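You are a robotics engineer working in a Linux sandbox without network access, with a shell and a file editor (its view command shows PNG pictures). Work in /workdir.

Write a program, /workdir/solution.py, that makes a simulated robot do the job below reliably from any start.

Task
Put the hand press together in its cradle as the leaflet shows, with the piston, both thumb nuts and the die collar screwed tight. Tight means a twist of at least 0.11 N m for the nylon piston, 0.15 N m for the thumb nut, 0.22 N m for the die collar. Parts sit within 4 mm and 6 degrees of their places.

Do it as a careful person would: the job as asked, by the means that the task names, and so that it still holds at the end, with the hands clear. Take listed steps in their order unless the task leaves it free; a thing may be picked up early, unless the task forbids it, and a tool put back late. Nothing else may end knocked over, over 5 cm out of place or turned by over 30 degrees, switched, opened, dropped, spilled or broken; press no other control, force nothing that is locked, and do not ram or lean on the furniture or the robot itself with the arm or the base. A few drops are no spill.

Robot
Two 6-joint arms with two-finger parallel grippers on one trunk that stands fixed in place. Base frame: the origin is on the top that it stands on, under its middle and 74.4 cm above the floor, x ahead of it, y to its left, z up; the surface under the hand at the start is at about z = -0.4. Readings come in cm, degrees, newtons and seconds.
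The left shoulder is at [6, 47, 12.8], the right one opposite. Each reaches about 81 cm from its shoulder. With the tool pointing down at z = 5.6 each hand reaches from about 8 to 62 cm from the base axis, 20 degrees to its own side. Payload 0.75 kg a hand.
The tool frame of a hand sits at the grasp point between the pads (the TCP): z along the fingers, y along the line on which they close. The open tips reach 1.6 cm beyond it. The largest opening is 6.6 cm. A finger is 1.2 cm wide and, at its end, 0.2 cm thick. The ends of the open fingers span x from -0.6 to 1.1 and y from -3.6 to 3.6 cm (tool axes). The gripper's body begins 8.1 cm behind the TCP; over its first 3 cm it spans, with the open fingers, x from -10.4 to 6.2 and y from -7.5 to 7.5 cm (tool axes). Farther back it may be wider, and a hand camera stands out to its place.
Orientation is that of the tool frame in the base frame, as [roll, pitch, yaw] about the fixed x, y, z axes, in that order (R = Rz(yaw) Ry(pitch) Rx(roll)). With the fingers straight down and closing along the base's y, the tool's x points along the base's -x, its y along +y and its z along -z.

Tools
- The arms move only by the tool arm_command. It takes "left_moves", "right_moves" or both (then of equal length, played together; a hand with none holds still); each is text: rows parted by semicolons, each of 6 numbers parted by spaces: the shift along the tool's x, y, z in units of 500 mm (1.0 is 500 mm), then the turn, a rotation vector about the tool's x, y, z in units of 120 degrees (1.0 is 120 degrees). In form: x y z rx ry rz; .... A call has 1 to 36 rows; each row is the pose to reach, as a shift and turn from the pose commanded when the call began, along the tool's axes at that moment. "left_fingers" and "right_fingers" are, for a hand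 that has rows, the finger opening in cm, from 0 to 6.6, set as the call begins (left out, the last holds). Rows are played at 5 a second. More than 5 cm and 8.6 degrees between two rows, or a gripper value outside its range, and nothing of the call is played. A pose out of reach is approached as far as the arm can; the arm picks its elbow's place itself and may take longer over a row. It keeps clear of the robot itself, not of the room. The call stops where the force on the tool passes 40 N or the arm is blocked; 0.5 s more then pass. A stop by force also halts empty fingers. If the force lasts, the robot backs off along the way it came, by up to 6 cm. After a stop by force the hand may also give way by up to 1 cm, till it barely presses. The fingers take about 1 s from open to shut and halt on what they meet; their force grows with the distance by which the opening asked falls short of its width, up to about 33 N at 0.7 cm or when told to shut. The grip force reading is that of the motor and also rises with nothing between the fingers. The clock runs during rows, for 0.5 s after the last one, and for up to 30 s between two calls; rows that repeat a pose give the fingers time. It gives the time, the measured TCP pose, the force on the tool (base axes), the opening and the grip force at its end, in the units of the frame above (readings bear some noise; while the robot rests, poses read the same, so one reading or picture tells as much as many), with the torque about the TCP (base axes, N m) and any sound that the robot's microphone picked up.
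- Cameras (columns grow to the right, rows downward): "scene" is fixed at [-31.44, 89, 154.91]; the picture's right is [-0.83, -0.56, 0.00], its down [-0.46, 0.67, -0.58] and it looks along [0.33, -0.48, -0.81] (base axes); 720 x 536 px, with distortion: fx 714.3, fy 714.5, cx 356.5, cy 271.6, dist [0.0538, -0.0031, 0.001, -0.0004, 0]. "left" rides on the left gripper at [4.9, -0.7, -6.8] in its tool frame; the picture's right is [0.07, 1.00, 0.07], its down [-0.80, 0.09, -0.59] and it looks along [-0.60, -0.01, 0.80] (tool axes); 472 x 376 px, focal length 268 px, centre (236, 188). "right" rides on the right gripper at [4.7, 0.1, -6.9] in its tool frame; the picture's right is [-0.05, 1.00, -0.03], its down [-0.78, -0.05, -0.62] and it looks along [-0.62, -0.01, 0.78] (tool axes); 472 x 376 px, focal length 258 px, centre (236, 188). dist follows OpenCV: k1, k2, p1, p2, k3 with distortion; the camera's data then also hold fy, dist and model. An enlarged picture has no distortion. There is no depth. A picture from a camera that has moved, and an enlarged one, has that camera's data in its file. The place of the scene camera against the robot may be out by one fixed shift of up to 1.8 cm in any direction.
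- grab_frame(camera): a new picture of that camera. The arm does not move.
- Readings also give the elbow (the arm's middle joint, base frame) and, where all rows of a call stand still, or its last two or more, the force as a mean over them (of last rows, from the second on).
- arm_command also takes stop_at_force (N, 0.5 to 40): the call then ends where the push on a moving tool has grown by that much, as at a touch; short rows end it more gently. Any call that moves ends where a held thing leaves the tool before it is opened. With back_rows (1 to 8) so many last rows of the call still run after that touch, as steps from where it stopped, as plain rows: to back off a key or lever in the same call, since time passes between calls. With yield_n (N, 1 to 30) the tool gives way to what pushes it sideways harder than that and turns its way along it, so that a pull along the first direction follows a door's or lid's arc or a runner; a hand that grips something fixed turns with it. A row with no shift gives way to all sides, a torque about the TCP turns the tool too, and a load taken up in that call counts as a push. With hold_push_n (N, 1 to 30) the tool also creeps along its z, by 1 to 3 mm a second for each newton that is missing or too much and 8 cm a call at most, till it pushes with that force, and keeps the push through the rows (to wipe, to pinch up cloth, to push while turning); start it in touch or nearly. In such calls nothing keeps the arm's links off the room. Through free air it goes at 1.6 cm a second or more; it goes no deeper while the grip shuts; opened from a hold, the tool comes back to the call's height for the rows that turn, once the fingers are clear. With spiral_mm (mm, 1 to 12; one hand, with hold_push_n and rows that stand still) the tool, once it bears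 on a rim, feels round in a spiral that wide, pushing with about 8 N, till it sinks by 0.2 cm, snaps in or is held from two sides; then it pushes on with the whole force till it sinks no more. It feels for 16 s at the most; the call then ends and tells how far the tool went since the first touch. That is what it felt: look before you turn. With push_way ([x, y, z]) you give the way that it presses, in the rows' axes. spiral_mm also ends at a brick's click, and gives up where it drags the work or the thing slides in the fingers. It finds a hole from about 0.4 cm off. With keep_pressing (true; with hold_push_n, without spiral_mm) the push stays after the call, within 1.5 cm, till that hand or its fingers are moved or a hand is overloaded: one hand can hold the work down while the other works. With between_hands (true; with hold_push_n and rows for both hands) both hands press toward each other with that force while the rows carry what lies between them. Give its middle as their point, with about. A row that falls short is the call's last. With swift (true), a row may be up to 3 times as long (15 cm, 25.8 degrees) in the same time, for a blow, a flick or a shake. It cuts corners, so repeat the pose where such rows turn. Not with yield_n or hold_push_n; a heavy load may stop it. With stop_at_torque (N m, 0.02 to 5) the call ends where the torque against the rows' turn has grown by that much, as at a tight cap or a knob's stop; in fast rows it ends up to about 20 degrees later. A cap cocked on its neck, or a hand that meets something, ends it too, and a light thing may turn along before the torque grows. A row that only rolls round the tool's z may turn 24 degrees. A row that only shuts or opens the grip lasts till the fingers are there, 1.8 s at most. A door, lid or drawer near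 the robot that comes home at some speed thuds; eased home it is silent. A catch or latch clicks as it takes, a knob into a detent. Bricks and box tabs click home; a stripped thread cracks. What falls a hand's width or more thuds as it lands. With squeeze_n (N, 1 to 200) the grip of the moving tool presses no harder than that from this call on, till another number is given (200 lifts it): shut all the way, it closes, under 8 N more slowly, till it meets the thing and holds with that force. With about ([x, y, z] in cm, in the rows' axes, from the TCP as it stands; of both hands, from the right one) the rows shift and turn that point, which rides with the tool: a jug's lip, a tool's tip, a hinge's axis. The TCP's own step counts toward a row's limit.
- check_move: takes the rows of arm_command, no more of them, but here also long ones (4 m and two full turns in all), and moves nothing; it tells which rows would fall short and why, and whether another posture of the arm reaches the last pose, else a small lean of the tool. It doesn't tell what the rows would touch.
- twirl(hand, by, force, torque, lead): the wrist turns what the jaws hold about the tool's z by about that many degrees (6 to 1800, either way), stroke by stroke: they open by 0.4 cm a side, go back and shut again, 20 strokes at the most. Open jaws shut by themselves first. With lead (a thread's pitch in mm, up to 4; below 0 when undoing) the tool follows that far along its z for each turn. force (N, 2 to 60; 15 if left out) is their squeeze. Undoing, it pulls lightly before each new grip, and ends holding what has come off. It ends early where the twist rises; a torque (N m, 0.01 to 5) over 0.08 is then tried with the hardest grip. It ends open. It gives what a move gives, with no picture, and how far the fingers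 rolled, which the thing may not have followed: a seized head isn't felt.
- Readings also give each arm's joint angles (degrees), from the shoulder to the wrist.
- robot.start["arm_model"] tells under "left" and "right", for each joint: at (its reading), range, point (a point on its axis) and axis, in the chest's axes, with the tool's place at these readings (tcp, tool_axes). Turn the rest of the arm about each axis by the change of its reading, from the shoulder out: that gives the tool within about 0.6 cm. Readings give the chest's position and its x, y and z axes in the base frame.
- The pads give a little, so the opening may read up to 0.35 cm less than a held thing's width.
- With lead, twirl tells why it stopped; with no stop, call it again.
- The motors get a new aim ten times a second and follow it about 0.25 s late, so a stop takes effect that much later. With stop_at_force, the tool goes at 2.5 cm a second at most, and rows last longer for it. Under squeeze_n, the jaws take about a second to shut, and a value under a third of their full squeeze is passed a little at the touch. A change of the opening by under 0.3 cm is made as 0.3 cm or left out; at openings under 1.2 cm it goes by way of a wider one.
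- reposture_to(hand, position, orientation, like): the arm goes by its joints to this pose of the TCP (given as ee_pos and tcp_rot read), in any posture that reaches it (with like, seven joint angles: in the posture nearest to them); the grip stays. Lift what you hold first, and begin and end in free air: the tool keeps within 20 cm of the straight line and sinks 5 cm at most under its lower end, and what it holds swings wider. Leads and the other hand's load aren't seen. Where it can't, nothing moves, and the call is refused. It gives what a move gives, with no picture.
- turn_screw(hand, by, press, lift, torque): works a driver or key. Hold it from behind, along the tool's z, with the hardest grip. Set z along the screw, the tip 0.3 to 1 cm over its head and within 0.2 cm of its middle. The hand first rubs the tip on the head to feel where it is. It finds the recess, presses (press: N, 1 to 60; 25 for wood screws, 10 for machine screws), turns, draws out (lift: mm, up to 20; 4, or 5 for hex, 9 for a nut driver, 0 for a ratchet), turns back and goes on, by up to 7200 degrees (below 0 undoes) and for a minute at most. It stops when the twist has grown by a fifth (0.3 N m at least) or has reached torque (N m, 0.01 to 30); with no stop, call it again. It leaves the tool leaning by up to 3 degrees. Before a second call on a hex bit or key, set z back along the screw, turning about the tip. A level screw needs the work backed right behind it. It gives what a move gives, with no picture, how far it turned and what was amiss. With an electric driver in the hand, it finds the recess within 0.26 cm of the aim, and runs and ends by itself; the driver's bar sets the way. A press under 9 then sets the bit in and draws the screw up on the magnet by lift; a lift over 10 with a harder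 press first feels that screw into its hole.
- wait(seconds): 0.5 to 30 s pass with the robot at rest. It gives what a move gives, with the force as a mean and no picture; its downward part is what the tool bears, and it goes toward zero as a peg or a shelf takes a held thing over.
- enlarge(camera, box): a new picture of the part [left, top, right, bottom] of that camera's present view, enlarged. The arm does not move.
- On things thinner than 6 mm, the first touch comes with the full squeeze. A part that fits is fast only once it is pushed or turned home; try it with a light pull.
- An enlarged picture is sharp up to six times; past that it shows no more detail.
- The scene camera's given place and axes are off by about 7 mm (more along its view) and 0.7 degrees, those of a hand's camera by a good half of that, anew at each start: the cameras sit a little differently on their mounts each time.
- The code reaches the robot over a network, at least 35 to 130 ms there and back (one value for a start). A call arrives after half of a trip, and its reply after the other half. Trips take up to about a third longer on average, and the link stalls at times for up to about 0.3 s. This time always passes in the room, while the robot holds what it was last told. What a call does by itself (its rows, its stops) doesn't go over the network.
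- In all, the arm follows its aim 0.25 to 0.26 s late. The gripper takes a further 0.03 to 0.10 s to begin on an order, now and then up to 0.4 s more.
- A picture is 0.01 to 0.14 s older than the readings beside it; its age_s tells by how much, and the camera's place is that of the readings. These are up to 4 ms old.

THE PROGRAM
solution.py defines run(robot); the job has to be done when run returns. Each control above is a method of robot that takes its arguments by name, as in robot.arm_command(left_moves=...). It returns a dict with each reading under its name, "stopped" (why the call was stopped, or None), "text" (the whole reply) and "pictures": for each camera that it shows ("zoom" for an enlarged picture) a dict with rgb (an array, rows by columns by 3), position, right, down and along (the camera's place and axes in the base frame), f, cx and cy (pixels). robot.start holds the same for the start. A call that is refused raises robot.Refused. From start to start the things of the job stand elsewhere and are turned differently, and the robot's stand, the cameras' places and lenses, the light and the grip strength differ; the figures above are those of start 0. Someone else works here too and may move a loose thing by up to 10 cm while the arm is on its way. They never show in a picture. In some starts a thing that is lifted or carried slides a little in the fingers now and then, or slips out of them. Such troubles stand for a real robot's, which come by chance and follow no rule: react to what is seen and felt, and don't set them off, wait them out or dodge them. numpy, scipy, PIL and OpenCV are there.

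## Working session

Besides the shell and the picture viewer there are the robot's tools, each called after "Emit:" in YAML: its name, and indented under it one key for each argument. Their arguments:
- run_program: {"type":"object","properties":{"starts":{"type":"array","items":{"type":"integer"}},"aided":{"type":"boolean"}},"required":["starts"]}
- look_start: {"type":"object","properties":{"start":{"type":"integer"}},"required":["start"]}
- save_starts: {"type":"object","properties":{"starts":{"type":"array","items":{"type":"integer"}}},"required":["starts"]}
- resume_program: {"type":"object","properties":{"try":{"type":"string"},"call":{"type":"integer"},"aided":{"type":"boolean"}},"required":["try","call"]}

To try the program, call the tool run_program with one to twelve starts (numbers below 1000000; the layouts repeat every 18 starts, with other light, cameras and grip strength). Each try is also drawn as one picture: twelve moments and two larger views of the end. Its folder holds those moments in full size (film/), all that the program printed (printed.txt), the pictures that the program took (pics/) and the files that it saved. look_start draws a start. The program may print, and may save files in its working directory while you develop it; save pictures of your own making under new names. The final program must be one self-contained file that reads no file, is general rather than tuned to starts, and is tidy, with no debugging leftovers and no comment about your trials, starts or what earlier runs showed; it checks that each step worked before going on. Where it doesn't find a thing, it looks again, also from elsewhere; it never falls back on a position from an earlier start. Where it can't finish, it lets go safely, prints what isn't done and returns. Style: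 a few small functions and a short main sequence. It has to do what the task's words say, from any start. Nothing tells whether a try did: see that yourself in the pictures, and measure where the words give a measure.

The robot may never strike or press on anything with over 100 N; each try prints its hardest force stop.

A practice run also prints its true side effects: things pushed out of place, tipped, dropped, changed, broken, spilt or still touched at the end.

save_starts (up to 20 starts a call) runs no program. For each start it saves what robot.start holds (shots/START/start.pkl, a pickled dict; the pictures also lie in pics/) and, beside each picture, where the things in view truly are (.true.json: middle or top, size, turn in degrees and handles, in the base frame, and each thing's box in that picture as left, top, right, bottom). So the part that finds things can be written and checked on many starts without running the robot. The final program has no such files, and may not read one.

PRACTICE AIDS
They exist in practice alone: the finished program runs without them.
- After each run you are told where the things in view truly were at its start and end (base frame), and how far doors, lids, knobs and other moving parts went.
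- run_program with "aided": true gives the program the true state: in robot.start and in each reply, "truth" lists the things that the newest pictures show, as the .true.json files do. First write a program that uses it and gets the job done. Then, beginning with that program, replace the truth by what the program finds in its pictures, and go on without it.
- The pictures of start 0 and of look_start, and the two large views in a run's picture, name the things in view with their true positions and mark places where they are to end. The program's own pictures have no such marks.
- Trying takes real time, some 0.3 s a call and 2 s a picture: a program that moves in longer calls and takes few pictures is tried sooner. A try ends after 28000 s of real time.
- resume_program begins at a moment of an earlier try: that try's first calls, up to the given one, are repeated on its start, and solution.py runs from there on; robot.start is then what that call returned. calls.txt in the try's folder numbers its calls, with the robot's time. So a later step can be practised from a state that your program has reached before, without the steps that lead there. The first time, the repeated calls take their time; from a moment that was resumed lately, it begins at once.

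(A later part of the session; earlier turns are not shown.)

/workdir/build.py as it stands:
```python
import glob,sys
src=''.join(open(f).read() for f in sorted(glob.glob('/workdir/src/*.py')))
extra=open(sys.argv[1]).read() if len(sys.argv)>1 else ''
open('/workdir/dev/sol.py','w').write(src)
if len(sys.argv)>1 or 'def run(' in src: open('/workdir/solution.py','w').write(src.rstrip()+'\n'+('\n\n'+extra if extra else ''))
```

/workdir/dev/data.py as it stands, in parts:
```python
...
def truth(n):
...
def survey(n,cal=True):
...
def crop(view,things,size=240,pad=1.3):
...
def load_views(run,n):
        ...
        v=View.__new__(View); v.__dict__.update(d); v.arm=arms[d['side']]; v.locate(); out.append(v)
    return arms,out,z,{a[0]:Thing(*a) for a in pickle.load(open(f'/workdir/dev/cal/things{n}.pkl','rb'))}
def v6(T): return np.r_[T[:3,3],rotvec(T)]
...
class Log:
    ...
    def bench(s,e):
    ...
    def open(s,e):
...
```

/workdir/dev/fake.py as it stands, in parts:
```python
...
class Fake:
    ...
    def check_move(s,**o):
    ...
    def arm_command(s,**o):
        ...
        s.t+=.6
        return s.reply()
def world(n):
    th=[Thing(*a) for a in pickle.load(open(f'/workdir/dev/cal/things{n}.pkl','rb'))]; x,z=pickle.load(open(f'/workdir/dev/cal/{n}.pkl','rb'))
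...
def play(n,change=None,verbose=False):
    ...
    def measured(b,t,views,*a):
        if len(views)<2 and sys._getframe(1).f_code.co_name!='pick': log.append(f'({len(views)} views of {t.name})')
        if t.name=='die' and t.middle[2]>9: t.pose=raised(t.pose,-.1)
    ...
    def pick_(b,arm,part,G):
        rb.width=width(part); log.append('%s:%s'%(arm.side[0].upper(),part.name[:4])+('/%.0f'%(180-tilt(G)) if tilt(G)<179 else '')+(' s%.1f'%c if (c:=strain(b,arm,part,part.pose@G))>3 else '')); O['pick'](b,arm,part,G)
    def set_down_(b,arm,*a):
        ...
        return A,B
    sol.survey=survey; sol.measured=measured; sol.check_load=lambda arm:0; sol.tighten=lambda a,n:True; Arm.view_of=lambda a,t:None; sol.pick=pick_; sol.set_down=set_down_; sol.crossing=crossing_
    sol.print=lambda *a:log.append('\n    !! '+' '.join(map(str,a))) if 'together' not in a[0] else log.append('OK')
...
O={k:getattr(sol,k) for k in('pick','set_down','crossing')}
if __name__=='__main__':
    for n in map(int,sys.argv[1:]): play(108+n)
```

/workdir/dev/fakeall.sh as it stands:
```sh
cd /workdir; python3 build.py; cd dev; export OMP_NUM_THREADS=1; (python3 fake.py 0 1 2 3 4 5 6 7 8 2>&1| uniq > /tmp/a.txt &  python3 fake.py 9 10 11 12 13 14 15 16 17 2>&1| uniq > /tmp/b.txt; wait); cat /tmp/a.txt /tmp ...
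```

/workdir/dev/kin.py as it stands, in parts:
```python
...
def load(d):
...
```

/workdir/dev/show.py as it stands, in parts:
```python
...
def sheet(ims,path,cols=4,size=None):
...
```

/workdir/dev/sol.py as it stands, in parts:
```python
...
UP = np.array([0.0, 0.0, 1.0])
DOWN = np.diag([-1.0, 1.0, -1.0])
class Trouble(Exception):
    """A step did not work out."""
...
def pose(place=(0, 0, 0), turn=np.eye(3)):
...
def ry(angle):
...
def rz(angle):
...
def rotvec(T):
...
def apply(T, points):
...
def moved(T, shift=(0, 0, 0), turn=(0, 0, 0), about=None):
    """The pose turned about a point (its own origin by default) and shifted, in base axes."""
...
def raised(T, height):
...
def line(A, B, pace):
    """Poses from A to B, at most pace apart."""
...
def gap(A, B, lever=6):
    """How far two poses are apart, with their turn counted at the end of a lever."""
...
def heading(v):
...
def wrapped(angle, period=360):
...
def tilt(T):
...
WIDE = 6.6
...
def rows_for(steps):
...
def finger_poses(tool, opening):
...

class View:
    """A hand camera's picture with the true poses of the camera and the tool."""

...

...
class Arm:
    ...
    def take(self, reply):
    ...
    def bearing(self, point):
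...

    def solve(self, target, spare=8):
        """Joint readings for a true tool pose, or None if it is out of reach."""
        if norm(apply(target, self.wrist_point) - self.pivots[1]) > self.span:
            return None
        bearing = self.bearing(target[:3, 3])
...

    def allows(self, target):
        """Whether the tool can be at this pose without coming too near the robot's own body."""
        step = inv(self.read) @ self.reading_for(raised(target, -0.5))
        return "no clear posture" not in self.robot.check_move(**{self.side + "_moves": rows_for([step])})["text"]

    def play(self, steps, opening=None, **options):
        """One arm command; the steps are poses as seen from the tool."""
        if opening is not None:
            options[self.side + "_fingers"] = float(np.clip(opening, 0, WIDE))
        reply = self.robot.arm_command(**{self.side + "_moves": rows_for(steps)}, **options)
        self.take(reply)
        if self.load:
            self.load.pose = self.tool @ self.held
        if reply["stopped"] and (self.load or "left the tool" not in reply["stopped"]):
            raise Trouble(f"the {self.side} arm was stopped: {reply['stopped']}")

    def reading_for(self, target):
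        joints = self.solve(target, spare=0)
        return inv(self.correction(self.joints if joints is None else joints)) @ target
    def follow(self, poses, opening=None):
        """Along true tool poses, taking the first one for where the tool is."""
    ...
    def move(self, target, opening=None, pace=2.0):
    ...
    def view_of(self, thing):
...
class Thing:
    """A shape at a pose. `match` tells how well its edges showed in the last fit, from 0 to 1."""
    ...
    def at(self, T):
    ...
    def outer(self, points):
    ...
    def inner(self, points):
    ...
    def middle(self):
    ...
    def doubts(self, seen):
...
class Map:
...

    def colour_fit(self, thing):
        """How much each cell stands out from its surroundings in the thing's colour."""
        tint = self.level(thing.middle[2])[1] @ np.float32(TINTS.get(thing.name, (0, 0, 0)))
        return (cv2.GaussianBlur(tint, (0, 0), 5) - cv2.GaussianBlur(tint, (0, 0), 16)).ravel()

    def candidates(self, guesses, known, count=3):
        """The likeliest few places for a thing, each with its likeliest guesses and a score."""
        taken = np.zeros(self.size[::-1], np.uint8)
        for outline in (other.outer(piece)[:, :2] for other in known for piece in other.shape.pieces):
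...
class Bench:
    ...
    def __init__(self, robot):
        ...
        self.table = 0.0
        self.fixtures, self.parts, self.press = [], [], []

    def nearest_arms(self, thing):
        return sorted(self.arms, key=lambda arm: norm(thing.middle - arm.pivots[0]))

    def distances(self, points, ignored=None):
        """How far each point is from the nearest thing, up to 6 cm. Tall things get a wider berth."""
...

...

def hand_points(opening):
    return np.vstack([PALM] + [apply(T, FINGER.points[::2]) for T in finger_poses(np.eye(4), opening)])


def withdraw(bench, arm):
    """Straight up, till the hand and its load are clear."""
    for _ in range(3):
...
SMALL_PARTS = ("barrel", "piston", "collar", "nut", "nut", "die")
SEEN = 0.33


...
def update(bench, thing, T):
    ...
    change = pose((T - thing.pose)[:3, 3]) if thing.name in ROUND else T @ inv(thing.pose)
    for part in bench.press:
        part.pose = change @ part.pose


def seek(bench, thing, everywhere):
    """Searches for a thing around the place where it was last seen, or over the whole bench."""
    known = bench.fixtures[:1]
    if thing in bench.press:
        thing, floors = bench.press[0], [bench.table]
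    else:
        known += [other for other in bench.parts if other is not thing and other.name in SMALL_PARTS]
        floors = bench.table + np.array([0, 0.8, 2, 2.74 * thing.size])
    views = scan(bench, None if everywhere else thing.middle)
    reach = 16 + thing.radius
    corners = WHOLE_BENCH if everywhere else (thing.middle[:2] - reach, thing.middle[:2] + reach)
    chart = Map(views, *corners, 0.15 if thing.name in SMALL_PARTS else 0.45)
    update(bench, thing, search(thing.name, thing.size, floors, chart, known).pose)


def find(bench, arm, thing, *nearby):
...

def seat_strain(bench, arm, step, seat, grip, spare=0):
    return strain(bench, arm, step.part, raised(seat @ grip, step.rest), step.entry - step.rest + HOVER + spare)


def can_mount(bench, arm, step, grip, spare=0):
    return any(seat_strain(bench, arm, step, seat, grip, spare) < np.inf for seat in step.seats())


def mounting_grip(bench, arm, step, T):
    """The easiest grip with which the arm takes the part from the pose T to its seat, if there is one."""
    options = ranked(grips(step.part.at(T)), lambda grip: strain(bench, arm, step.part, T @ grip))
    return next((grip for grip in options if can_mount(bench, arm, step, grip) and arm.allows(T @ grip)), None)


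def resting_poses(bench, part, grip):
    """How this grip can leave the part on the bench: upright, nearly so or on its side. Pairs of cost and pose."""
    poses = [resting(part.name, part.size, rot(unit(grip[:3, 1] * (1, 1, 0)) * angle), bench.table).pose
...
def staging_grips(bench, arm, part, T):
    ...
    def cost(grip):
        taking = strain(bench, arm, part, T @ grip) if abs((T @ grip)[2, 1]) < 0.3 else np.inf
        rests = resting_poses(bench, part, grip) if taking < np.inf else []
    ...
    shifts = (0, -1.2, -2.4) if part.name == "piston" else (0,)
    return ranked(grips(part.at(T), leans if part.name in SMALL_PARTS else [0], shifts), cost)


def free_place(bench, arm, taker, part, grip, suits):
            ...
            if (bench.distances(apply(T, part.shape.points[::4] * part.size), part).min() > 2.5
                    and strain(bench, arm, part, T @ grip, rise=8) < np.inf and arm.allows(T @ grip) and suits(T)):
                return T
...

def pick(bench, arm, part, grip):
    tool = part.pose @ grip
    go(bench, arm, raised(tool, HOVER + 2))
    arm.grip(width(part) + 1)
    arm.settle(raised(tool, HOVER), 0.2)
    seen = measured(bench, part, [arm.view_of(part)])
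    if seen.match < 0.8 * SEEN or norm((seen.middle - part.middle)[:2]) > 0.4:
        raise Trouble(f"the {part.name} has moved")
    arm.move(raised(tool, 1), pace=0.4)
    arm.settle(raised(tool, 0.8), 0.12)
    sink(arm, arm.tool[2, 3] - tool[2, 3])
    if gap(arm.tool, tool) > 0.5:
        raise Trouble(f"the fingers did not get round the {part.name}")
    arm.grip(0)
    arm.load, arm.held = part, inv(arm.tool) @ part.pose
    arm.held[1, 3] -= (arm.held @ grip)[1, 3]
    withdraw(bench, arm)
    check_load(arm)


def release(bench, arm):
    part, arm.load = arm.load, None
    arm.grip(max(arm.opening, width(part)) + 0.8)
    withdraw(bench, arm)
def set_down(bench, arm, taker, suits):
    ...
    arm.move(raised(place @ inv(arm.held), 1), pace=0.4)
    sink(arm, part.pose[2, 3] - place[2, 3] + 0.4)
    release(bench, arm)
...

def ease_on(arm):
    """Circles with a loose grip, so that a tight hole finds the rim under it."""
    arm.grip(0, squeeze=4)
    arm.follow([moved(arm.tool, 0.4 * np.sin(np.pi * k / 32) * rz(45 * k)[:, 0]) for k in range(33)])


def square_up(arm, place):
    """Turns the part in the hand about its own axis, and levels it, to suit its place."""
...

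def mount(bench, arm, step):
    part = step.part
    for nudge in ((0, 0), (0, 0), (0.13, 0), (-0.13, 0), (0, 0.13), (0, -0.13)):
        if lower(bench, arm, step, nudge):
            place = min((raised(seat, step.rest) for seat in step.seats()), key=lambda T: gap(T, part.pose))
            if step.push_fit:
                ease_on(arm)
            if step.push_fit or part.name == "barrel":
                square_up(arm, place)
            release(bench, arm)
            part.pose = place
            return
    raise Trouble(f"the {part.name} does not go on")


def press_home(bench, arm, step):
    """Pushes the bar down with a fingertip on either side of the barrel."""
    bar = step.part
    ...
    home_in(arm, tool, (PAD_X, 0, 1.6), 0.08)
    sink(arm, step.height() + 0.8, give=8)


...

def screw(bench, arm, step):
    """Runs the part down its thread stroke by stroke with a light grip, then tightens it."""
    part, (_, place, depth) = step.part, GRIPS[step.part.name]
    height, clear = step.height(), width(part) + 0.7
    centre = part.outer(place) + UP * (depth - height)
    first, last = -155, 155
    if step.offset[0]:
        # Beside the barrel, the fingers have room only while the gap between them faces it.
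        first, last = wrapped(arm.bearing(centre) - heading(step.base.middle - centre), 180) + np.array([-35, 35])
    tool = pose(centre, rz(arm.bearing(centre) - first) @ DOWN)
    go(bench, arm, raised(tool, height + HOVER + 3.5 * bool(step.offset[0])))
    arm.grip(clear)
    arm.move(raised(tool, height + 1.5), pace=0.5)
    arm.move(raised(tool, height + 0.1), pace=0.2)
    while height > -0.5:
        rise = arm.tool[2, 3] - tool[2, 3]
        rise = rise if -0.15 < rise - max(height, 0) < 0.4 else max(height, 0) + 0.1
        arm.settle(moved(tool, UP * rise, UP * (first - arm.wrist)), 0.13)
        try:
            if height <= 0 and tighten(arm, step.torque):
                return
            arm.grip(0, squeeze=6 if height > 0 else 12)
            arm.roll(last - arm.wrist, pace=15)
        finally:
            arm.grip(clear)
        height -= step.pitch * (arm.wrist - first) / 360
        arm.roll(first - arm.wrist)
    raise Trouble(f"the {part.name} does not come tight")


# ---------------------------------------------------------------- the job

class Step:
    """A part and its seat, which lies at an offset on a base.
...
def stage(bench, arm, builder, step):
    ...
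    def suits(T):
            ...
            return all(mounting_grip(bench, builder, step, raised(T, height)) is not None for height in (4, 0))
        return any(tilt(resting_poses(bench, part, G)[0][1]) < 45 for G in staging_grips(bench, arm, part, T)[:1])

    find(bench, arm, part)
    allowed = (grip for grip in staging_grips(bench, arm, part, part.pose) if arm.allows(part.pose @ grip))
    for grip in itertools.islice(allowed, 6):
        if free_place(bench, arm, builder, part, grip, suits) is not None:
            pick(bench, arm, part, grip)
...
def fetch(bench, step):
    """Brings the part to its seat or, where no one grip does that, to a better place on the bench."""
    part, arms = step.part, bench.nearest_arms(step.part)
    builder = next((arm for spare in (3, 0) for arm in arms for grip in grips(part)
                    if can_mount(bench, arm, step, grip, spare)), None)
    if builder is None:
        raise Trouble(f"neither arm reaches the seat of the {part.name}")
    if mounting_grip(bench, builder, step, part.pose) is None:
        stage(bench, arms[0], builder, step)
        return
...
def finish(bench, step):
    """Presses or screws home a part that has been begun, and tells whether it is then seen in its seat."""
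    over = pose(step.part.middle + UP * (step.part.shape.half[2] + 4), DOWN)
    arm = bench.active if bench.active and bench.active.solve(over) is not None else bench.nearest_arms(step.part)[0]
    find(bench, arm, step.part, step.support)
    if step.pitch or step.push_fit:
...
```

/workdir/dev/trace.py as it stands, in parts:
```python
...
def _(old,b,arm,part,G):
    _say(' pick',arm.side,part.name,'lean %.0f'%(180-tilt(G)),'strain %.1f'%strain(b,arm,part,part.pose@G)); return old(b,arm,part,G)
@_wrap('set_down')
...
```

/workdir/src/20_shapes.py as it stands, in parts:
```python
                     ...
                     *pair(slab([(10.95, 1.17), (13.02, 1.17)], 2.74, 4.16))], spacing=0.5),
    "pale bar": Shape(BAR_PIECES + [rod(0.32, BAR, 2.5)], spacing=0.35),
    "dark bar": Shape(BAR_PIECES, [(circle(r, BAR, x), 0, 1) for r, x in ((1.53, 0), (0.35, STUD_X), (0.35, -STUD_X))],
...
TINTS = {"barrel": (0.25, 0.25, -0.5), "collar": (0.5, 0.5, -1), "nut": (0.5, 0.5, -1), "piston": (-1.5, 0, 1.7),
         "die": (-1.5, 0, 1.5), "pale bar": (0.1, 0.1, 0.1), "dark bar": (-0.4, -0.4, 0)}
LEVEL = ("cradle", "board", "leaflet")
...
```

```bash
cd /workdir && grep -h survey runs/03[1-8]*/printed.txt | sed 's/ ([^)]*)//g; s/.*real [0-9]*//; s/\b0\././g; s/ t[0-9]*//g'; cat > /tmp/e2.py <<'E'
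from ed import *
# ---- arm
sub('''    def solve(self, target, spare=8):
        """Joint readings for a true tool pose, or None if it is out of reach."""
        if norm(apply(target, self.wrist_point) - self.pivots[1]) > self.span:
''','''    def stretch(self, target):
        """The share of its length to which the arm is stretched at a tool pose."""
        return norm(apply(target, self.wrist_point) - self.pivots[1]) / self.span

    def solve(self, target, spare=8):
        """Joint readings for a true tool pose, or None if it is out of reach."""
        if self.stretch(target) > 1:
''')
redef('allows','''
    def allows(self, target):
        """Whether the tool can be at this pose without coming too near the arm's own foot."""
        if norm(apply(target, hand_points(WIDE)) - self.pivots[0] * (1, 1, 0), axis=1).min() > 18:
            return True
        step = inv(self.read) @ self.reading_for(raised(target, -0.5))
        return "no clear posture" not in self.robot.check_move(**{self.side + "_moves": rows_for([step])})["text"]
''','    ')
sub('''def hand_points(opening):
    return np.vstack([PALM] + [apply(T, FINGER.points[::2]) for T in finger_poses(np.eye(4), opening)])


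''','')
sub('''class View:
''','''def hand_points(opening):
    return np.vstack([PALM] + [apply(T, FINGER.points[::2]) for T in finger_poses(np.eye(4), opening)])


class View:
''')
redef('play','''
    def play(self, steps, opening=None, **options):
        """One arm command; the steps are poses as seen from the tool. Tells whether a rising twist ended it."""
        if opening is not None:
            options[self.side + "_fingers"] = float(np.clip(opening, 0, WIDE))
        reply = self.robot.arm_command(**{self.side + "_moves": rows_for(steps)}, **options)
        self.take(reply)
        if self.load:
            self.load.pose = self.tool @ self.held
        if reply["stopped"] and "torque grew" not in reply["stopped"]:
            raise Trouble(f"the {self.side} arm was stopped: {reply['stopped']}")
        return bool(reply["stopped"])
''','    ')
redef('settle','''
    def nudge(self, target):
        """Half of the way to a pose, and again while it is far off. The soft joints would jump past a full step."""
        for tolerance in (0.1, 0.25, 0.25, 0.25, 0.3, 0.3):
            miss, turn = (target - self.tool)[:3, 3], rotvec(target @ inv(self.tool))
            if max(norm(miss * (1, 1, 0.7)), norm(turn) / 10) > tolerance:
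                self.move(moved(self.tool, miss / 2, turn / 2), pace=0.3)

    def settle(self, target, tolerance):
        """The soft joints stop short, so the rest of the way is asked for again."""
        for _ in range(5):
            if gap(self.tool, target) > tolerance:
                self.move(target, pace=0.8)
''','    ')
redef('roll','''
    def roll(self, angle, pace=20, **options):
        count = int(abs(angle) / pace) + 1
        return self.play([pose(turn=rz(angle * min(1, k / count))) for k in range(1, count + 3)], **options)
''','    ')
sub('''self.fixtures, self.parts, self.press = [], [], []
''','''self.fixtures, self.parts, self.press = [], [], []
        self.grips_tried = []
''')
sub('''    def distances(self, points, ignored=None):''','''    def on_press(self, thing):
        return thing in self.press or (abs(self.press[0].inner(thing.middle) - 10 * UP) < (7, 2, 5.8)).all()

    def distances(self, points, ignored=None):''')
# ---- looking
sub('SEEN = 0.33\n','GLIMPSED = 0.28\n')
redef('inspect','''
def inspect(bench, arm, thing, support=None):
    """Measures a thing from close by, after what it rests on, and tells whether it showed."""
    views = {other: [] for other in (support, thing) if other}
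    for T in list(viewpoints(bench, arm, thing)):
        go(bench, arm, T)
        for other in views:
            views[other].append(arm.view_of(other))
    for other in views:
        seen = measured(bench, other, views[other], other.name in SMALL_PARTS and not bench.on_press(other))
        if not other.doubts(seen):
            update(bench, other, seen.pose)
    return not thing.doubts(seen)
''')
sub('''    for part in bench.press:
        part.pose = change @ part.pose
''','''    for part in list(filter(bench.on_press, bench.parts)):
        part.pose = change @ part.pose


def glimpse(bench, arm, thing, leeway):
    """Checks from where the hand is that a thing is still in its place, and returns it as seen."""
    seen = measured(bench, thing, [arm.view_of(thing)])
    if seen.match < GLIMPSED or norm((seen.middle - thing.middle)[:2]) > leeway:
        raise Trouble(f"the {thing.name} has moved")
    return seen
''')
redef('seek','''
def seek(bench, thing, everywhere):
    """Searches for a thing around the place where it was last seen, or over the whole bench."""
    known, floors = bench.fixtures[:1], [bench.table]
    if thing not in bench.press:
        known += [other for other in bench.parts if other is not thing and other.name in SMALL_PARTS]
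        floors = bench.table + np.array([0, 0.8, 2, 2.74 * thing.size])
    views = scan(bench, None if everywhere else thing.middle)
    reach = 16 + thing.radius
    corners = WHOLE_BENCH if everywhere else (thing.middle[:2] - reach, thing.middle[:2] + reach)
    chart = Map(views, *corners, 0.15 if thing.name in SMALL_PARTS else 0.45)
    seen = search(thing.name, thing.size, floors, chart, known)
    if not thing.doubts(seen):
        update(bench, thing, seen.pose)
''')
redef('find','''
def find(bench, arm, thing, support=None):
    """Measures a thing. If it has gone it is searched for, and the caller has to plan anew."""
    if inspect(bench, arm, thing, support):
        thing.misses = 0
        return
    cradle, everywhere = bench.press[0], thing.misses % 2 == 1
    if thing is cradle or bench.on_press(thing) and not inspect(bench, arm, cradle):
        seek(bench, cradle, everywhere)
    elif thing not in bench.press:
        seek(bench, thing, everywhere)
    thing.misses += 1
    raise Trouble(f"the {thing.name} was not where it was expected")
''')
# ---- planning
redef('strain','''
def strain(bench, arm, part, T, grip, rise=HOVER + 2):
    """How awkward it is to come down with this grip to the part at the pose T."""
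    tool = T @ grip
    joints = arm.solve(tool) if tool[2, 2] < 0 else None
    if joints is None or arm.solve(raised(tool, rise), spare=5) is None:
        return np.inf
    points, floor = apply(tool, hand_points(width(part) + 1)), min(bench.table, part.at(T).bottom)
    room = np.minimum.reduce([bench.distances(points + UP * h, part) for h in (0, 2)] + [points[:, 2] - floor])
    posture = 30 * max(0, arm.stretch(raised(tool, rise)) - 0.86) + abs(joints[3]) / 100 + abs(joints[5]) / 300
    return cramp(tool, room) + posture + 2 * sum(gap(tool, tried) < 1 for tried in bench.grips_tried)
''')
redef('seat_strain','''
def seat_strain(bench, arm, step, seat, grip):
    return strain(bench, arm, step.part, raised(seat, step.rest), grip, step.entry - step.rest + HOVER)
''')
redef('can_mount','''
def builder_for(bench, step):
    """The arm that is to bring the part to its seat. Passing the part over is worth it for an easier reach."""
    def cost(arm):
        easiest = min(seat_strain(bench, arm, step, seat, grip) for seat in step.seats()[:2] for grip in grips(step.part))
        return easiest + 1.5 * bench.nearest_arms(step.part).index(arm)

    arms = ranked(bench.arms, cost)
    if not arms:
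        raise Trouble(f"neither arm reaches the seat of the {step.part.name}")
    return arms[0]
''')
redef('mounting_grip','''
def mounting_grip(bench, arm, step, T):
    """The easiest grip with which the arm takes the part from the pose T to its seat, if there is one."""
    for grip in ranked(grips(step.part.at(T)), lambda grip: strain(bench, arm, step.part, T, grip)):
        if any(seat_strain(bench, arm, step, seat, grip) < np.inf for seat in step.seats()) and arm.allows(T @ grip):
            return grip
    return None
''')
sub('strain(bench, arm, part, T @ grip) if','strain(bench, arm, part, T, grip) if')
sub('strain(bench, arm, part, T @ grip, rise=8)','strain(bench, arm, part, T, grip, rise=8)')
# ---- handling
redef('sink','''
def sink(arm, depth, force=9):
    """Slowly straight down, by this much or till the tool is held up. Tells whether it got there."""
    goal, lag = arm.tool[2, 3] - depth, 0
    while (left := arm.tool[2, 3] - goal) > 0.05:
        before, step = arm.tool, np.clip(left, 0.15, 0.4 if arm.push < 7 else 0.2)
        arm.follow(line(before, raised(before, -step), 0.21))
        short = step - before[2, 3] + arm.tool[2, 3]
        lag += short
        if arm.push > (force if short > step / 2 else 34) or lag > 1 + force / 5:
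            return False
    return True


def relax(arm):
    """Takes the pressure off a tool that is held up, without lifting it."""
    for _ in range(15):
        if arm.push > 4:
            arm.move(raised(arm.tool, 0.1 + arm.push / 50), pace=0.2)


def stir(arm):
    """A small spiral, out and back in, which lets a hole find the rim under it."""
    arm.follow([moved(arm.tool, 0.4 * np.sin(np.pi * k / 32) * rz(45 * k)[:, 0]) for k in range(33)])
''')
redef('pick','''
def pick(bench, arm, part, grip):
    tool, pad = part.pose @ grip, (PAD_X, 0, GRIPS[part.name][2])
    bench.grips_tried.append(tool)
    go(bench, arm, raised(tool, HOVER + 2))
    arm.grip(width(part) + 1)
    home_in(arm, raised(tool, HOVER + 0.3), pad, 0.13)
    glimpse(bench, arm, part, 0.4)
    sink(arm, (apply(arm.tool, pad) - apply(tool, pad))[2])
    miss = apply(arm.tool, pad) - apply(tool, pad)
    if norm(miss[:2]) > 0.45 or miss[2] > 0.25:
        raise Trouble(f"the fingers did not get round the {part.name}")
    relax(arm)
    arm.grip(0)
    arm.load, arm.held = part, inv(arm.tool) @ part.pose
    arm.held[1, 3] -= (arm.held @ grip)[1, 3]
    withdraw(bench, arm)
    check_load(arm)
''')
sub('''    part, arm.load = arm.load, None
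''','''    relax(arm)
    part, arm.load = arm.load, None
''')
sub("place[2, 3] + 0.4)","place[2, 3] + 0.6)")
redef('lower','''
def lower(bench, arm, step, aside):
    """Tries to bring the part in the hand down onto its seat, and tells whether it went on."""
    seats = ranked(step.seats(), lambda seat: seat_strain(bench, arm, step, seat, inv(arm.held)))
    if not seats or abs(arm.opening - width(step.part)) > 0.55:
        raise Trouble(f"the {step.part.name} sits too awkwardly in the hand")
    aim = moved(seats[0], np.r_[aside, step.entry + 0.4])
    go(bench, arm, raised(aim @ inv(arm.held), HOVER - 0.4))
    check_load(arm)
    glimpse(bench, arm, bench.press[0], 1)
    home_in(arm, aim @ inv(arm.held), arm.held[:3, 3])
    if check_load(arm) > 0.1:
        return False
    for height in sorted({max(step.entry - 1.5, step.rest), step.rest}, reverse=True):
        for stirs_left in (2, 1, 0):
            if sink(arm, step.height() - height + 0.15) or step.height() < height + 0.25 or not stirs_left:
                break
            stir(arm)
        check_load(arm)
        if step.height() > height + 0.35:
            return False
    return True
''')
sub('''def ease_on(arm):
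    """Circles with a loose grip, so that a tight hole finds the rim under it."""
    arm.grip(0, squeeze=4)
    arm.follow([moved(arm.tool, 0.4 * np.sin(np.pi * k / 32) * rz(45 * k)[:, 0]) for k in range(33)])


''','')
redef('mount','''
def mount(bench, arm, step):
    part = step.part
    for aside in ((0, 0), (0, 0), (0.13, 0), (-0.13, 0), (0, 0.13), (0, -0.13)):
        if lower(bench, arm, step, aside):
            place = min((raised(seat, step.rest) for seat in step.seats()), key=lambda T: gap(T, part.pose))
            if step.push_fit:
                arm.grip(0, squeeze=4)
                stir(arm)
            if step.push_fit or part.name == "barrel":
                relax(arm)
                square_up(arm, place)
            release(bench, arm)
            part.pose = place
            return
    raise Trouble(f"the {part.name} does not go on")
''')
sub('''    sink(arm, step.height() + 0.8, give=8)
''','''    sink(arm, step.height() + 0.8, force=34)
    relax(arm)
''')
redef('tighten','''
def tighten(arm, enough):
    """Turns on in small steps with the hardest grip till the twist is enough, and returns the most that it felt."""
    def twist():
        arm.roll(2.9)
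        return arm.twist

    idle = np.mean([twist() for _ in range(4)])
    arm.grip(0)
    twists, most = [twist() for _ in range(2)], 0
    while len(twists) < 11 and most < enough:
        twists.append(twist())
        most = max(most, np.median(twists[-3:]) - idle)
    return most


def follow_thread(bench, arm, step, height):
    """Notes where the part stands between the open fingers, since the press may shift under the strokes."""
    part, place = step.part, GRIPS[step.part.name][1]
    part.pose = raised(step.seats()[0], max(height, 0))
    shift = glimpse(bench, arm, part, 0.7).outer(place) - part.outer(place)
    update(bench, step.base, moved(step.base.pose, shift * (1, 1, 0)))
    if norm(apply(inv(arm.tool), part.outer(place))[:2]) > 0.6:
        raise Trouble(f"the {part.name} is not between the fingers")
    return part.outer(place)
''')
redef('screw','''
def screw(bench, arm, step):
    """Runs the part down its thread stroke by stroke till it resists, then tightens it."""
    part, (_, place, depth) = step.part, GRIPS[step.part.name]
    height, clear, centre = step.height(), width(part) + 0.8, part.outer(place)
    first, last, above, depth = -155, 155, 3.5, depth - 0.5
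    if step.offset[0]:
        # Beside the barrel, the fingers have room only while the gap between them faces it.
        first, last = wrapped(arm.bearing(centre) - heading(step.base.middle - centre), 180) + np.array([-35, 35])
        above, depth = 6, depth + 0.45
    tool = pose(centre + UP * depth, rz(arm.bearing(centre) - first) @ DOWN)
    go(bench, arm, raised(tool, above))
    arm.grip(clear)
    arm.move(raised(tool, above - 1), pace=0.3)
    arm.move(raised(tool, 1.5), pace=0.3)
    sink(arm, arm.tool[2, 3] - tool[2, 3])
    resisted, twists = False, [0, 0]
    while height > -0.5 and len(twists) < 14:
        tool[:3, 3] = follow_thread(bench, arm, step, height) + UP * depth
        arm.roll(first - arm.wrist)
        arm.nudge(moved(tool, turn=UP * rotvec(arm.tool @ inv(tool))[2]))
        try:
            if resisted:
                twists.append(tighten(arm, step.torque + 0.04))
                if twists[-1] > step.torque + 0.04 or min(twists[-3:]) > step.torque:
                    return
            arm.grip(0, squeeze=180 * step.torque)
            resisted = arm.roll(last - arm.wrist, pace=10, stop_at_torque=0.06 + 0.45 * step.torque)
        finally:
            arm.grip(clear)
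        height -= step.pitch * (arm.wrist - first) / 360
    raise Trouble(f"the {part.name} does not come tight")
''')
# ---- assembly
sub('''    part, arms = step.part, bench.nearest_arms(step.part)
    builder = next((arm for spare in (3, 0) for arm in arms for grip in grips(part)
                    if can_mount(bench, arm, step, grip, spare)), None)
    if builder is None:
        raise Trouble(f"neither arm reaches the seat of the {part.name}")
''','''    part, builder = step.part, builder_for(bench, step)
''')
sub("stage(bench, arms[0], builder, step)","stage(bench, bench.nearest_arms(part)[0], builder, step)")
sub('''    over = pose(step.part.middle + UP * (step.part.shape.half[2] + 4), DOWN)
    arm = bench.active if bench.active and bench.active.solve(over) is not None else bench.nearest_arms(step.part)[0]
''','''    arm = min(bench.arms, key=lambda arm: norm(step.part.middle - arm.pivots[0]) - 3 * (arm is bench.active))
''')
# ---- dev
sub("'strain %.1f'%strain(b,arm,part,part.pose@G)","'strain %.1f'%strain(b,arm,part,part.pose,G)")
sub("(c:=strain(b,arm,part,part.pose@G))","(c:=strain(b,arm,part,part.pose,G))")
sub("sol.tighten=lambda a,n:True","sol.tighten=lambda a,n:1")
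sub("co_name!='pick'","co_name!='glimpse'")
sub("""        s.t+=.6
        return s.reply()""","""        s.t+=.6
        return dict(s.reply(),stopped='torque grew' if 'stop_at_torque' in o else None)""")
E
python3 /tmp/e2.py && time bash dev/fakeall.sh
```

```text
 crad .68 | dark .80 | pale .80 | barr .70 | pist .76 | coll .73 | nut .71 | nut .67 | die .63 | leaf .53 | boar .64
 crad .71 | dark .67 | pale .71 | barr .75 | pist .86 | coll .85 | nut .75 | nut .73 | die .71 | leaf .87 | boar .70
 crad .79 | dark .79 | pale .76 | barr .72 | pist .75 | coll .79 | nut .74 | nut .61 | die .75 | leaf .59 | boar .64
 crad .70 | dark .81 | pale .71 | barr .83 | pist .84 | coll .81 | nut .83 | nut .79 | die .78 | leaf .60 | boar .72
 crad .64 | dark .74 | pale .77 | barr .73 | pist .80 | coll .73 | nut .78 | nut .78 | die .74 | leaf .62 | boar .69
 crad .62 | dark .67 | pale .83 | barr .74 | pist .78 | coll .75 | nut .77 | nut .73 | die .66 | leaf .75 | boar .66
 crad .67 | dark .67 | pale .74 | barr .81 | pist .70 | coll .74 | nut .77 | nut .70 | die .19 | leaf .55 | boar .66
 crad .79 | dark .81 | pale .74 | barr .79 | pist .80 | coll .83 | nut .81 | nut .64 | die .80 | leaf .61 | boar .71
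 crad .74 | dark .80 | pale .73 | barr .81 | pist .78 | coll .65 | nut .72 | nut .73 | die .66 | leaf .76 | boar .63
L0 t922 c484+4 cpu13 L:pale R:pist/45 s3.9 >(15,-27) R:pist R:barr L:dark R:nut >(15,-0) L:nut R:nut R:die R:coll OK
L1 t1119 c604+3 cpu20 L:pale R:pist/45 s5.9 >(12,-9) L:pist s3.7 R:barr [room 0.9 [ 37.6 -17.6   8.4]->[11.9 -2.7  8.6]] >(12,-3) [room 0.9 [11.9 -2.7  5. ]->[ 24. -44.  26.]] L:barr L:dark R:nut [room 0.9 [ 20.6 -24.1   5. ]->[11.9 -2.7  5.3]] >(12,-3) [room 0.9 [11.9 -2.7  4.7]->[ 24. -44.  26.]] L:nut R:nut R:die [room 0.9 [ 25.  -34.5   4.9]->[11.9 -2.7  5.1]] >(12,-3) [room 0.9 [11.9 -2.7  4.5]->[ 24. -44.  26.]] L:die R:coll [room 0.8 [ 38.9 -35.4   5.6]->[11.9 -2.7  5. ]] >(12,-3) [room 0.9 [11.9 -2.7  4.4]->[ 24. -44.  26.]] L:coll s4.0 OK
L2 t909 c494+11 cpu11 L:pale >(15,-12) R:pale s5.4 R:pist/55 >(24,-42) R:pist R:barr L:dark >(15,-12) R:dark s6.1 R:nut R:nut R:die R:coll OK
L3 t934 c504+5 cpu12 L:pale >(12,-6) R:pale s5.3 R:pist/65 >(21,-24) R:pist R:barr L:dark >(12,-6) R:dark s7.3 R:nut R:nut R:die R:coll OK
L4 t912 c502+4 cpu12 L:pale >(15,-9) R:pale s5.6 R:pist/65 >(24,-39) R:pist R:barr L:dark >(15,-9) R:dark s6.5 R:nut R:nut R:die R:coll OK
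L5 t1212 c632+2 cpu23 L:pale R:pist/65 s5.5 [room 0.6 [ 45.4 -32.9   7.8]->[14.7 -3.3  7.4]] >(15,-3) L:pist R:barr >(15,-0) L:barr L:dark R:nut >(15,-0) L:nut R:nut >(15,-0) L:nut R:die >(15,-0) L:die R:coll >(15,-0) L:coll OK
L6 t936 c512+10 cpu12 L:pale >(15,-9) R:pale s5.5 R:pist/55 s5.1 >(24,-42) R:pist R:barr L:dark >(15,-9) R:dark s6.3 R:nut R:nut R:die R:coll OK
L7 t921 c480+2 cpu13 L:pale R:pist/55 s5.5 >(21,-30) R:pist R:barr L:dark R:nut >(15,-0) L:nut R:nut R:die R:coll OK
L8 t1189 c637+2 cpu20 L:pale R:pist/55 >(12,-3) L:pist R:barr >(12,-3) L:barr L:dark R:nut [room 0.9 [ 32.2 -25.5   6.1]->[11.9 -2.7  5.4]] >(12,-3) [room 0.9 [11.9 -2.7  4.8]->[ 24. -44.  26.]] L:nut R:nut [room 0.9 [ 29.3 -15.4   5.3]->[11.9 -2.7  5.4]] >(12,-3) [room 0.9 [11.9 -2.7  4.8]->[ 24. -44.  26.]] L:nut R:die/35 s4.5 >(15,-3) L:die s3.2 R:coll [room 0.9 [ 31.  -35.8   5.3]->[11.9 -2.7  5.2]] >(12,-3) [room 0.9 [11.9 -2.7  4.6]->[ 24. -44.  26.]] L:coll s3.6 OK
L9 t1177 c636+0 cpu23 L:pale R:pist/90 >(45,-42)t90 R:pist/65 >(12,-6) L:pist R:barr [room 0.9 [ 39.  -32.1   9.1]->[11.9 -2.7  7.3]] >(12,-3) [room 0.9 [11.9 -2.7  3.7]->[ 24. -44.  26.]] L:barr L:dark R:nut R:nut [room 0.9 [ 37.1 -37.9   5.9]->[11.9 -2.7  4.1]] >(12,-3) [room 0.9 [11.9 -2.7  3.5]->[ 24. -44.  26.]] L:nut R:die [room 0.9 [ 24.3 -22.2   3.9]->[11.9 -2.7  4. ]] >(12,-3) [room 0.9 [11.9 -2.7  3.4]->[ 24. -44.  26.]] L:die s3.2 R:coll [room 0.9 [ 39.1 -24.4   3.7]->[11.9 -2.7  3.9]] >(12,-3) [room 0.9 [11.9 -2.7  3.3]->[ 24. -44.  26.]] L:coll s3.2 OK
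L10 t1163 c612+2 cpu20 L:pale R:pist/65 s7.5 >(15,-0) L:pist R:barr >(15,-0) L:barr L:dark R:nut >(15,-0) L:nut R:nut/35 >(15,-0) L:nut R:die >(15,-0) L:die R:coll >(15,-0) L:coll s3.5 OK
L11 t930 c486+4 cpu14 L:pale R:pist/55 >(18,-30) R:pist R:barr L:dark R:nut >(15,-0) L:nut R:nut R:die R:coll OK
L12 t597 c370+27 cpu15 L:pale R:pist/90 >(18,-30)t90 R:pist/90 >(18,-30)t90 R:pist/90 >(18,-30)t90 R:pist/90 >(18,-30)t90 R:pist/90 >(18,-30)t90 R:pist/90 >(18,-30)t90 R:pist/90 >(18,-30)t90 R:pist/90 s4.3 >(18,-30)t90 R:pist/90 s4.3 >(18,-30)t90 R:pist/90 s4.3 >(18,-30)t90 R:pist/90 s6.3 >(18,-30)t90 R:pist/90 s6.3 >(18,-30)t90 
    !! Stopped, as the piston could not be fitted. Not fitted: dark bar, barrel, piston, collar, nut, nut, die.
L13 t1091 c569+2 cpu19 L:pale R:pist/45 s7.5 >(18,-0) L:pist R:barr >(15,-0) L:barr L:dark R:nut >(15,-0) L:nut R:nut R:die >(15,-0) L:die R:coll >(15,-0) L:coll s3.7 OK
L14 t920 c497+3 cpu12 L:pale >(12,-15) R:pale s5.3 R:pist/55 >(42,-27) R:pist R:barr L:dark >(12,-15) R:dark s5.8 R:nut R:nut R:die R:coll OK
L15 t849 c445+5 cpu10 L:pale R:pist/45 s4.1 >(15,-27) R:pist R:barr L:dark R:nut R:nut R:die R:coll OK
L16 t1164 c615+4 cpu21 L:pale R:pist/55 s3.8 >(12,-3) L:pist R:barr >(15,-0) L:barr L:dark R:nut >(15,-0) L:nut R:nut >(15,-0) L:nut R:die >(15,-0) L:die R:coll/20 s3.2 >(15,-0) L:coll s3.7 OK
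L17 t1206 c617+1 cpu22 L:pale R:pist/45 s3.4 >(21,18) L:pist R:barr >(12,6) L:barr L:dark R:nut >(12,3) L:nut R:nut >(12,-0) L:nut R:die >(12,-0) L:die R:coll >(12,-0) L:coll s3.6 OK
real	2m35.064s
user	4m49.477s
sys	0m0.466s
```

```bash
cd /workdir && cat > /tmp/e3.py <<'E'
from ed import *
sub('''    return ranked(grips(part.at(T), leans if part.name in SMALL_PARTS else [0], shifts), cost)
''','''    options = ranked(grips(part.at(T), leans if part.name in SMALL_PARTS else [0], shifts), cost)
    return (grip for grip in options if arm.allows(T @ grip))
''')
sub('''        return any(tilt(resting_poses(bench, part, G)[0][1]) < 45 for G in staging_grips(bench, arm, part, T)[:1])
''','''        grip = next(staging_grips(bench, arm, part, T), None)
        return grip is not None and tilt(resting_poses(bench, part, grip)[0][1]) < 45
''')
sub('''    allowed = (grip for grip in staging_grips(bench, arm, part, part.pose) if arm.allows(part.pose @ grip))
    for grip in itertools.islice(allowed, 6):
''','''    for grip in itertools.islice(staging_grips(bench, arm, part, part.pose), 6):
''')
E
python3 /tmp/e3.py; python3 build.py; cd dev; python3 fake.py 12 | cut -c1-200; cat > q5.py <<'E'
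from data import *
L=Log('038_start152'); e=[e for e in L.ev if e['kind']=='scan'][0]; st=[e for e in L.ev if e['kind']=='state'][0]; b=L.bench(st); views=L.views(e,b)
t=[t for t in truth(152) if t['kind']=='die'][0]; print(t); print(b.parts[-1].middle,b.table,b.fixtures[-1].middle,b.fixtures[-2].pose)
d=resting('die',b.parts[0].size,ry(36),b.table); d.pose=moved(d.pose,[t['centre'][0],t['centre'][1],0])
vs=nearest_views(views,d,6); print([v.eye for v in vs])
sheet([crop(v,[d],260,3) for v in vs],'/tmp/a.png',3)
E
python3 q5.py
```

```text
L12 t597 c370+51 cpu16 L:pale R:pist/90 >(18,-30)t90 R:pist/90 >(18,-30)t90 R:pist/90 >(18,-30)t90 R:pist/90 >(18,-30)t90 R:pist/90 >(18,-30)t90 R:pist/90 >(18,-30)t90 R:pist/90 >(18,-30)t90 R:pist/90
    !! Stopped, as the piston could not be fitted. Not fitted: dark bar, barrel, piston, collar, nut, nut, die.
{'name': 'steel die', 'centre': [44.8, -14.1, 1.2], 'size': [2.9, 2.9, 1.5], 'yaw': 140.0, 'tilt': 36, 'foot_top_z': [-0.6, 3.0], 'box': [348, 172, 359, 182], 'kind': 'die'}
[ 35.34 -17.94   0.86] -0.11142566444138145 [ 34.27 -21.88   0.96] [[-0.    1.    0.02 57.48]
 [-1.   -0.   -0.    3.27]
 [-0.   -0.02  1.    0.08]
 [ 0.    0.    0.    1.  ]]
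[array([27.21, -8.44, 25.52]), array([ 32.96, -34.31,  24.65]), array([ 24.29, -14.91,  23.52]), array([20.44, -2.01, 26.68]), array([21.28,  1.28, 25.9 ]), array([ 28.81, -30.89,  33.18])]
```

View /tmp/a.png

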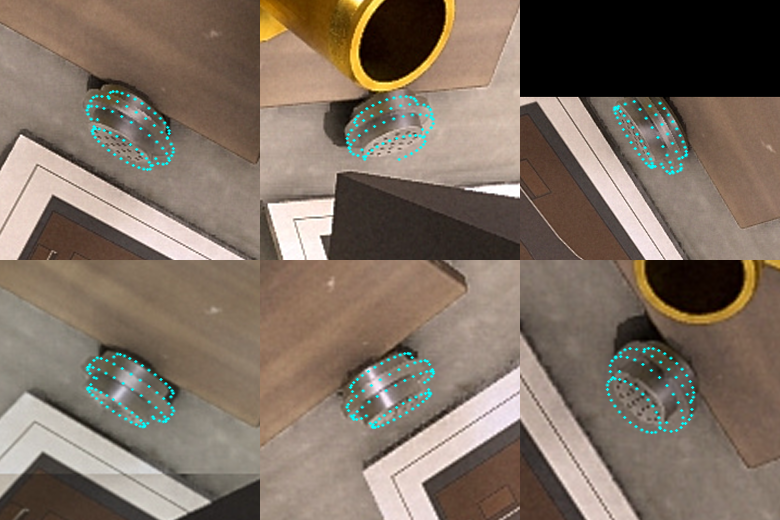

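```bash
cd /workdir/dev; cat > q6.py <<'E'
from data import *
L=Log('038_start152'); e=[e for e in L.ev if e['kind']=='scan'][0]; st=[e for e in L.ev if e['kind']=='state'][0]; b=L.bench(st); views=L.views(e,b)
c=b.fixtures[-1].middle[:2]; chart=Map(views,c-27,c+27,.15); size=b.parts[0].size; t0=time.time()
slack=[0.7, 0.7, 0.5, 12, 12, 10,.001]; reaches=.15*np.array([3, 2.5, 2, 1.3, 1, 0.7])
for gs,score in chart.candidates(guesses_for('die',size,[b.table,b.table+.8]),b.parts[:-1],14):
    vs=nearest_views(views,gs[0],5); f=[fit(g,vs,slack,reaches) for g in gs]
    print(gs[0].middle,'%.2f'%score,np.array([x.match for x in f]),'%.1f'%(time.time()-t0))
col=chart.colour_fit(gs[0]).reshape(chart.size[::-1]); E,C=chart.level(b.table+1)
sheet([np.clip(np.exp(C)-12,0,255).astype(np.uint8),cv2.cvtColor(np.clip(128+col*500,0,255).astype(np.uint8),8),cv2.cvtColor(np.clip(abs(E)*500,0,255).astype(np.uint8),8)],'/tmp/a.png',3)
E
python3 q6.py; cat > q7.py <<'E'
import fake,sol
from sol import *
old=sol.stage
def st(b,arm,bu,step):
    p=step.part; print('at',p.middle,heading(p.pose[:3,2]))
    for g in itertools.islice(staging_grips(b,arm,p,p.pose),6):
        r=resting_poses(b,p,g); print('  lean %.0f'%(180-tilt(g)),'strain %.1f'%strain(b,arm,p,p.pose,g),[(round(c,1),round(tilt(T))) for c,T in r], free_place(b,arm,bu,p,g,lambda T:tilt(T)<45 and all(mounting_grip(b,bu,step,raised(T,h)) is not None for h in(4,0))) is not None)
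    n.append(1)
    if len(n)>1: raise SystemExit
    old(b,arm,bu,step)
n=[]; sol.stage=st; fake.play(120)
E
python3 q7.py
```

```text
[ 34.87 -18.13   1.18] 0.43 [0.18 0.19 0.16 0.19 0.2 ] 3.0
[ 36.07 -19.03   1.32] 0.43 [0.18 0.18 0.19 0.21 0.16] 3.2
[ 36.82 -22.18   1.32] 0.42 [0.16 0.13 0.16 0.12 0.15] 3.3
[ 38.47 -24.88   1.18] 0.42 [0.18 0.14 0.17 0.18 0.18] 3.5
[48.37 -6.43  1.32] 0.33 [0.3  0.29 0.29 0.26 0.29] 3.6
[47.92 -3.13  1.32] 0.30 [0.3  0.28 0.33 0.32 0.27] 3.7
[ 36.22 -20.53   1.32] 0.40 [0.16 0.18 0.18 0.18 0.16] 3.9
[ 47.92 -11.68   1.32] 0.31 [0.28 0.28 0.3  0.22 0.37] 4.0
[47.92 -4.63  1.32] 0.30 [0.3  0.29 0.29 0.31 0.28] 4.1
[47.92 -1.18  1.32] 0.29 [0.28 0.29 0.41 0.23 0.33] 4.3
[ 47.92 -10.18   1.32] 0.30 [0.27 0.28 0.32 0.33 0.2 ] 4.4
[47.92 -7.93  1.32] 0.30 [0.27 0.27 0.31 0.27 0.26] 4.5
[47.92  0.32  1.32] 0.28 [0.29 0.28 0.39 0.22 0.36] 4.7
[ 37.72 -23.38   1.32] 0.39 [0.17 0.16 0.13 0.18 0.14] 4.8
at [ 25.6 -31.3   1.7] -143.37762747081285
  lean 90 strain 2.0 [(np.float64(45.3), 90)] False
  lean 90 strain 2.9 [(np.float64(45.3), 90)] False
  lean 125 strain 2.1 [(np.float64(46.8), 90)] False
  lean 90 strain 3.9 [(np.float64(45.3), 90)] False
  lean 125 strain 2.6 [(np.float64(46.8), 90)] False
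  lean 125 strain 3.9 [(np.float64(46.8), 90)] False
at [ 18.  -30.    0.9] -125.19536930278943
  lean 90 strain 0.3 [(np.float64(45.3), 90)] False
  lean 90 strain 0.3 [(np.float64(45.3), 90)] False
  lean 90 strain 0.3 [(np.float64(45.3), 90)] False
```

View /tmp/a.png

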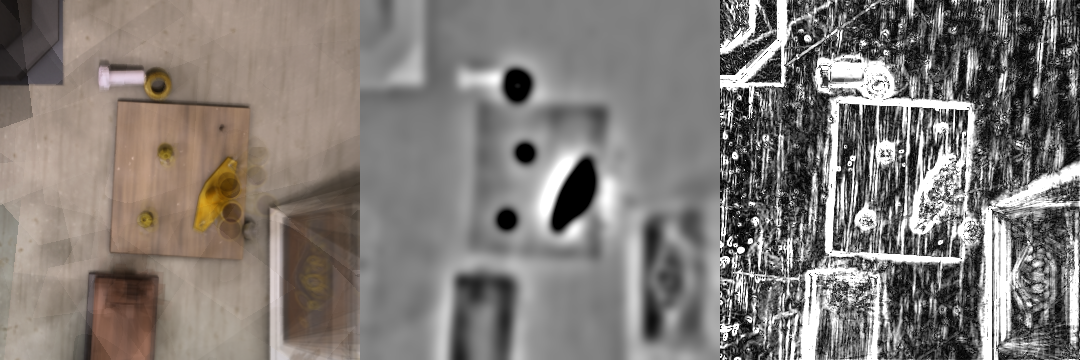

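```bash
cd /workdir && cat > /tmp/e4.py <<'E'
from ed import *
redef('colour_fit','''
    def colour_fit(self, thing):
        """How much each cell stands out from its surroundings, in the thing's colour if it has one."""
        colour = self.level(thing.middle[2])[1]
        around = cv2.medianBlur((45 * colour).astype(np.uint8), 45) / np.float32(45)
        tint = (colour - around) @ TINTS[thing.name] if thing.name in TINTS else norm(colour - around, axis=2) / 2
        return cv2.GaussianBlur(tint, (0, 0), 5).ravel() * (thing.name not in LEVEL)
''','    ')
sub('''         "die": (-1.5, 0, 1.5), "pale bar"''','''         "pale bar"''')
E
python3 /tmp/e4.py; python3 build.py; cd dev; cat > t_rank.py <<'E'
from data import *
def case(n):
    if n<130:
        arms,views,z=survey(n); th=[Thing(*a) for a in pickle.load(open(f'/workdir/dev/cal/things{n}.pkl','rb'))]
        parts=[t for t in th if t.name not in('board','leaflet')]; fx={t.name:t for t in th}
    else:
        L=Log('038_start%d'%n); e=[e for e in L.ev if e['kind']=='scan'][0]; b=L.bench([e for e in L.ev if e['kind']=='state'][0]); views=L.views(e,b); z=b.table; parts=b.parts; fx={t.name:t for t in b.fixtures}
    return views,z,parts,fx
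if __name__=='__main__':
  for n in map(int,sys.argv[1:]):
    views,z,parts,fx=case(n); c=fx['board'].middle[:2]; chart=Map(views,c-27,c+27,.15); size=parts[0].size; tr=truth(n); out=[]
    for k in range(3,9):
        name=parts[k].name; T=[np.array(t['centre'][:2]) for t in tr if t['kind']==name]
        if not T: T=[parts[k].middle[:2]]
        cs=[(min(norm(gs[0].middle[:2]-t) for t in T)<1.3,s) for gs,s in itertools.islice(chart.candidates(guesses_for(name,size,[z,z+.8]),parts[:k]+[fx['leaflet'],Thing('robot',pose(UP*z),1)],10),10)]
        r=[i for i,c in enumerate(cs) if c[0]]; w=[c[1] for c in cs if not c[0]]
        out.append('%s %s %.2f/%.2f'%(name[:4],r[0] if r else 'X',cs[r[0]][1] if r else 0,w[0]))
    print(n,' | '.join(out).replace('0.','.'),flush=True)
E
ls -la ../runs/00[78]*/log.pkl 2>/dev/null | wc -l; export OMP_NUM_THREADS=1; (python3 t_rank.py 152 144 145 > /tmp/a.txt 2>&1 & python3 t_rank.py 146 154 160 > /tmp/b.txt 2>&1; wait); cat /tmp/a.txt /tmp/b.txt
```

```text
0
152 barr 0 .51/.37 | pist 0 .63/.52 | coll 0 .59/.51 | nut 0 .72/.37 | nut 0 .72/.37 | die X .00/.46
144 barr 0 .52/.41 | pist 0 .66/.54 | coll 0 .59/.58 | nut 0 .75/.35 | nut 0 .75/.35 | die 0 .58/.51
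145 barr 0 .47/.36 | pist 0 .67/.58 | coll 0 .57/.54 | nut 0 .75/.42 | nut 0 .71/.42 | die 0 .57/.51
146 barr 0 .62/.43 | pist 0 .66/.47 | coll 0 .72/.52 | nut 0 .75/.37 | nut 0 .71/.37 | die 0 .40/.42
154 barr 0 .63/.41 | pist 0 .42/.45 | coll 0 .75/.51 | nut 0 .74/.41 | nut 0 .56/.41 | die 0 .55/.52
160 barr 0 .48/.34 | pist 0 .66/.54 | coll 0 .70/.55 | nut 0 .74/.33 | nut 0 .68/.33 | die 0 .50/.45
```

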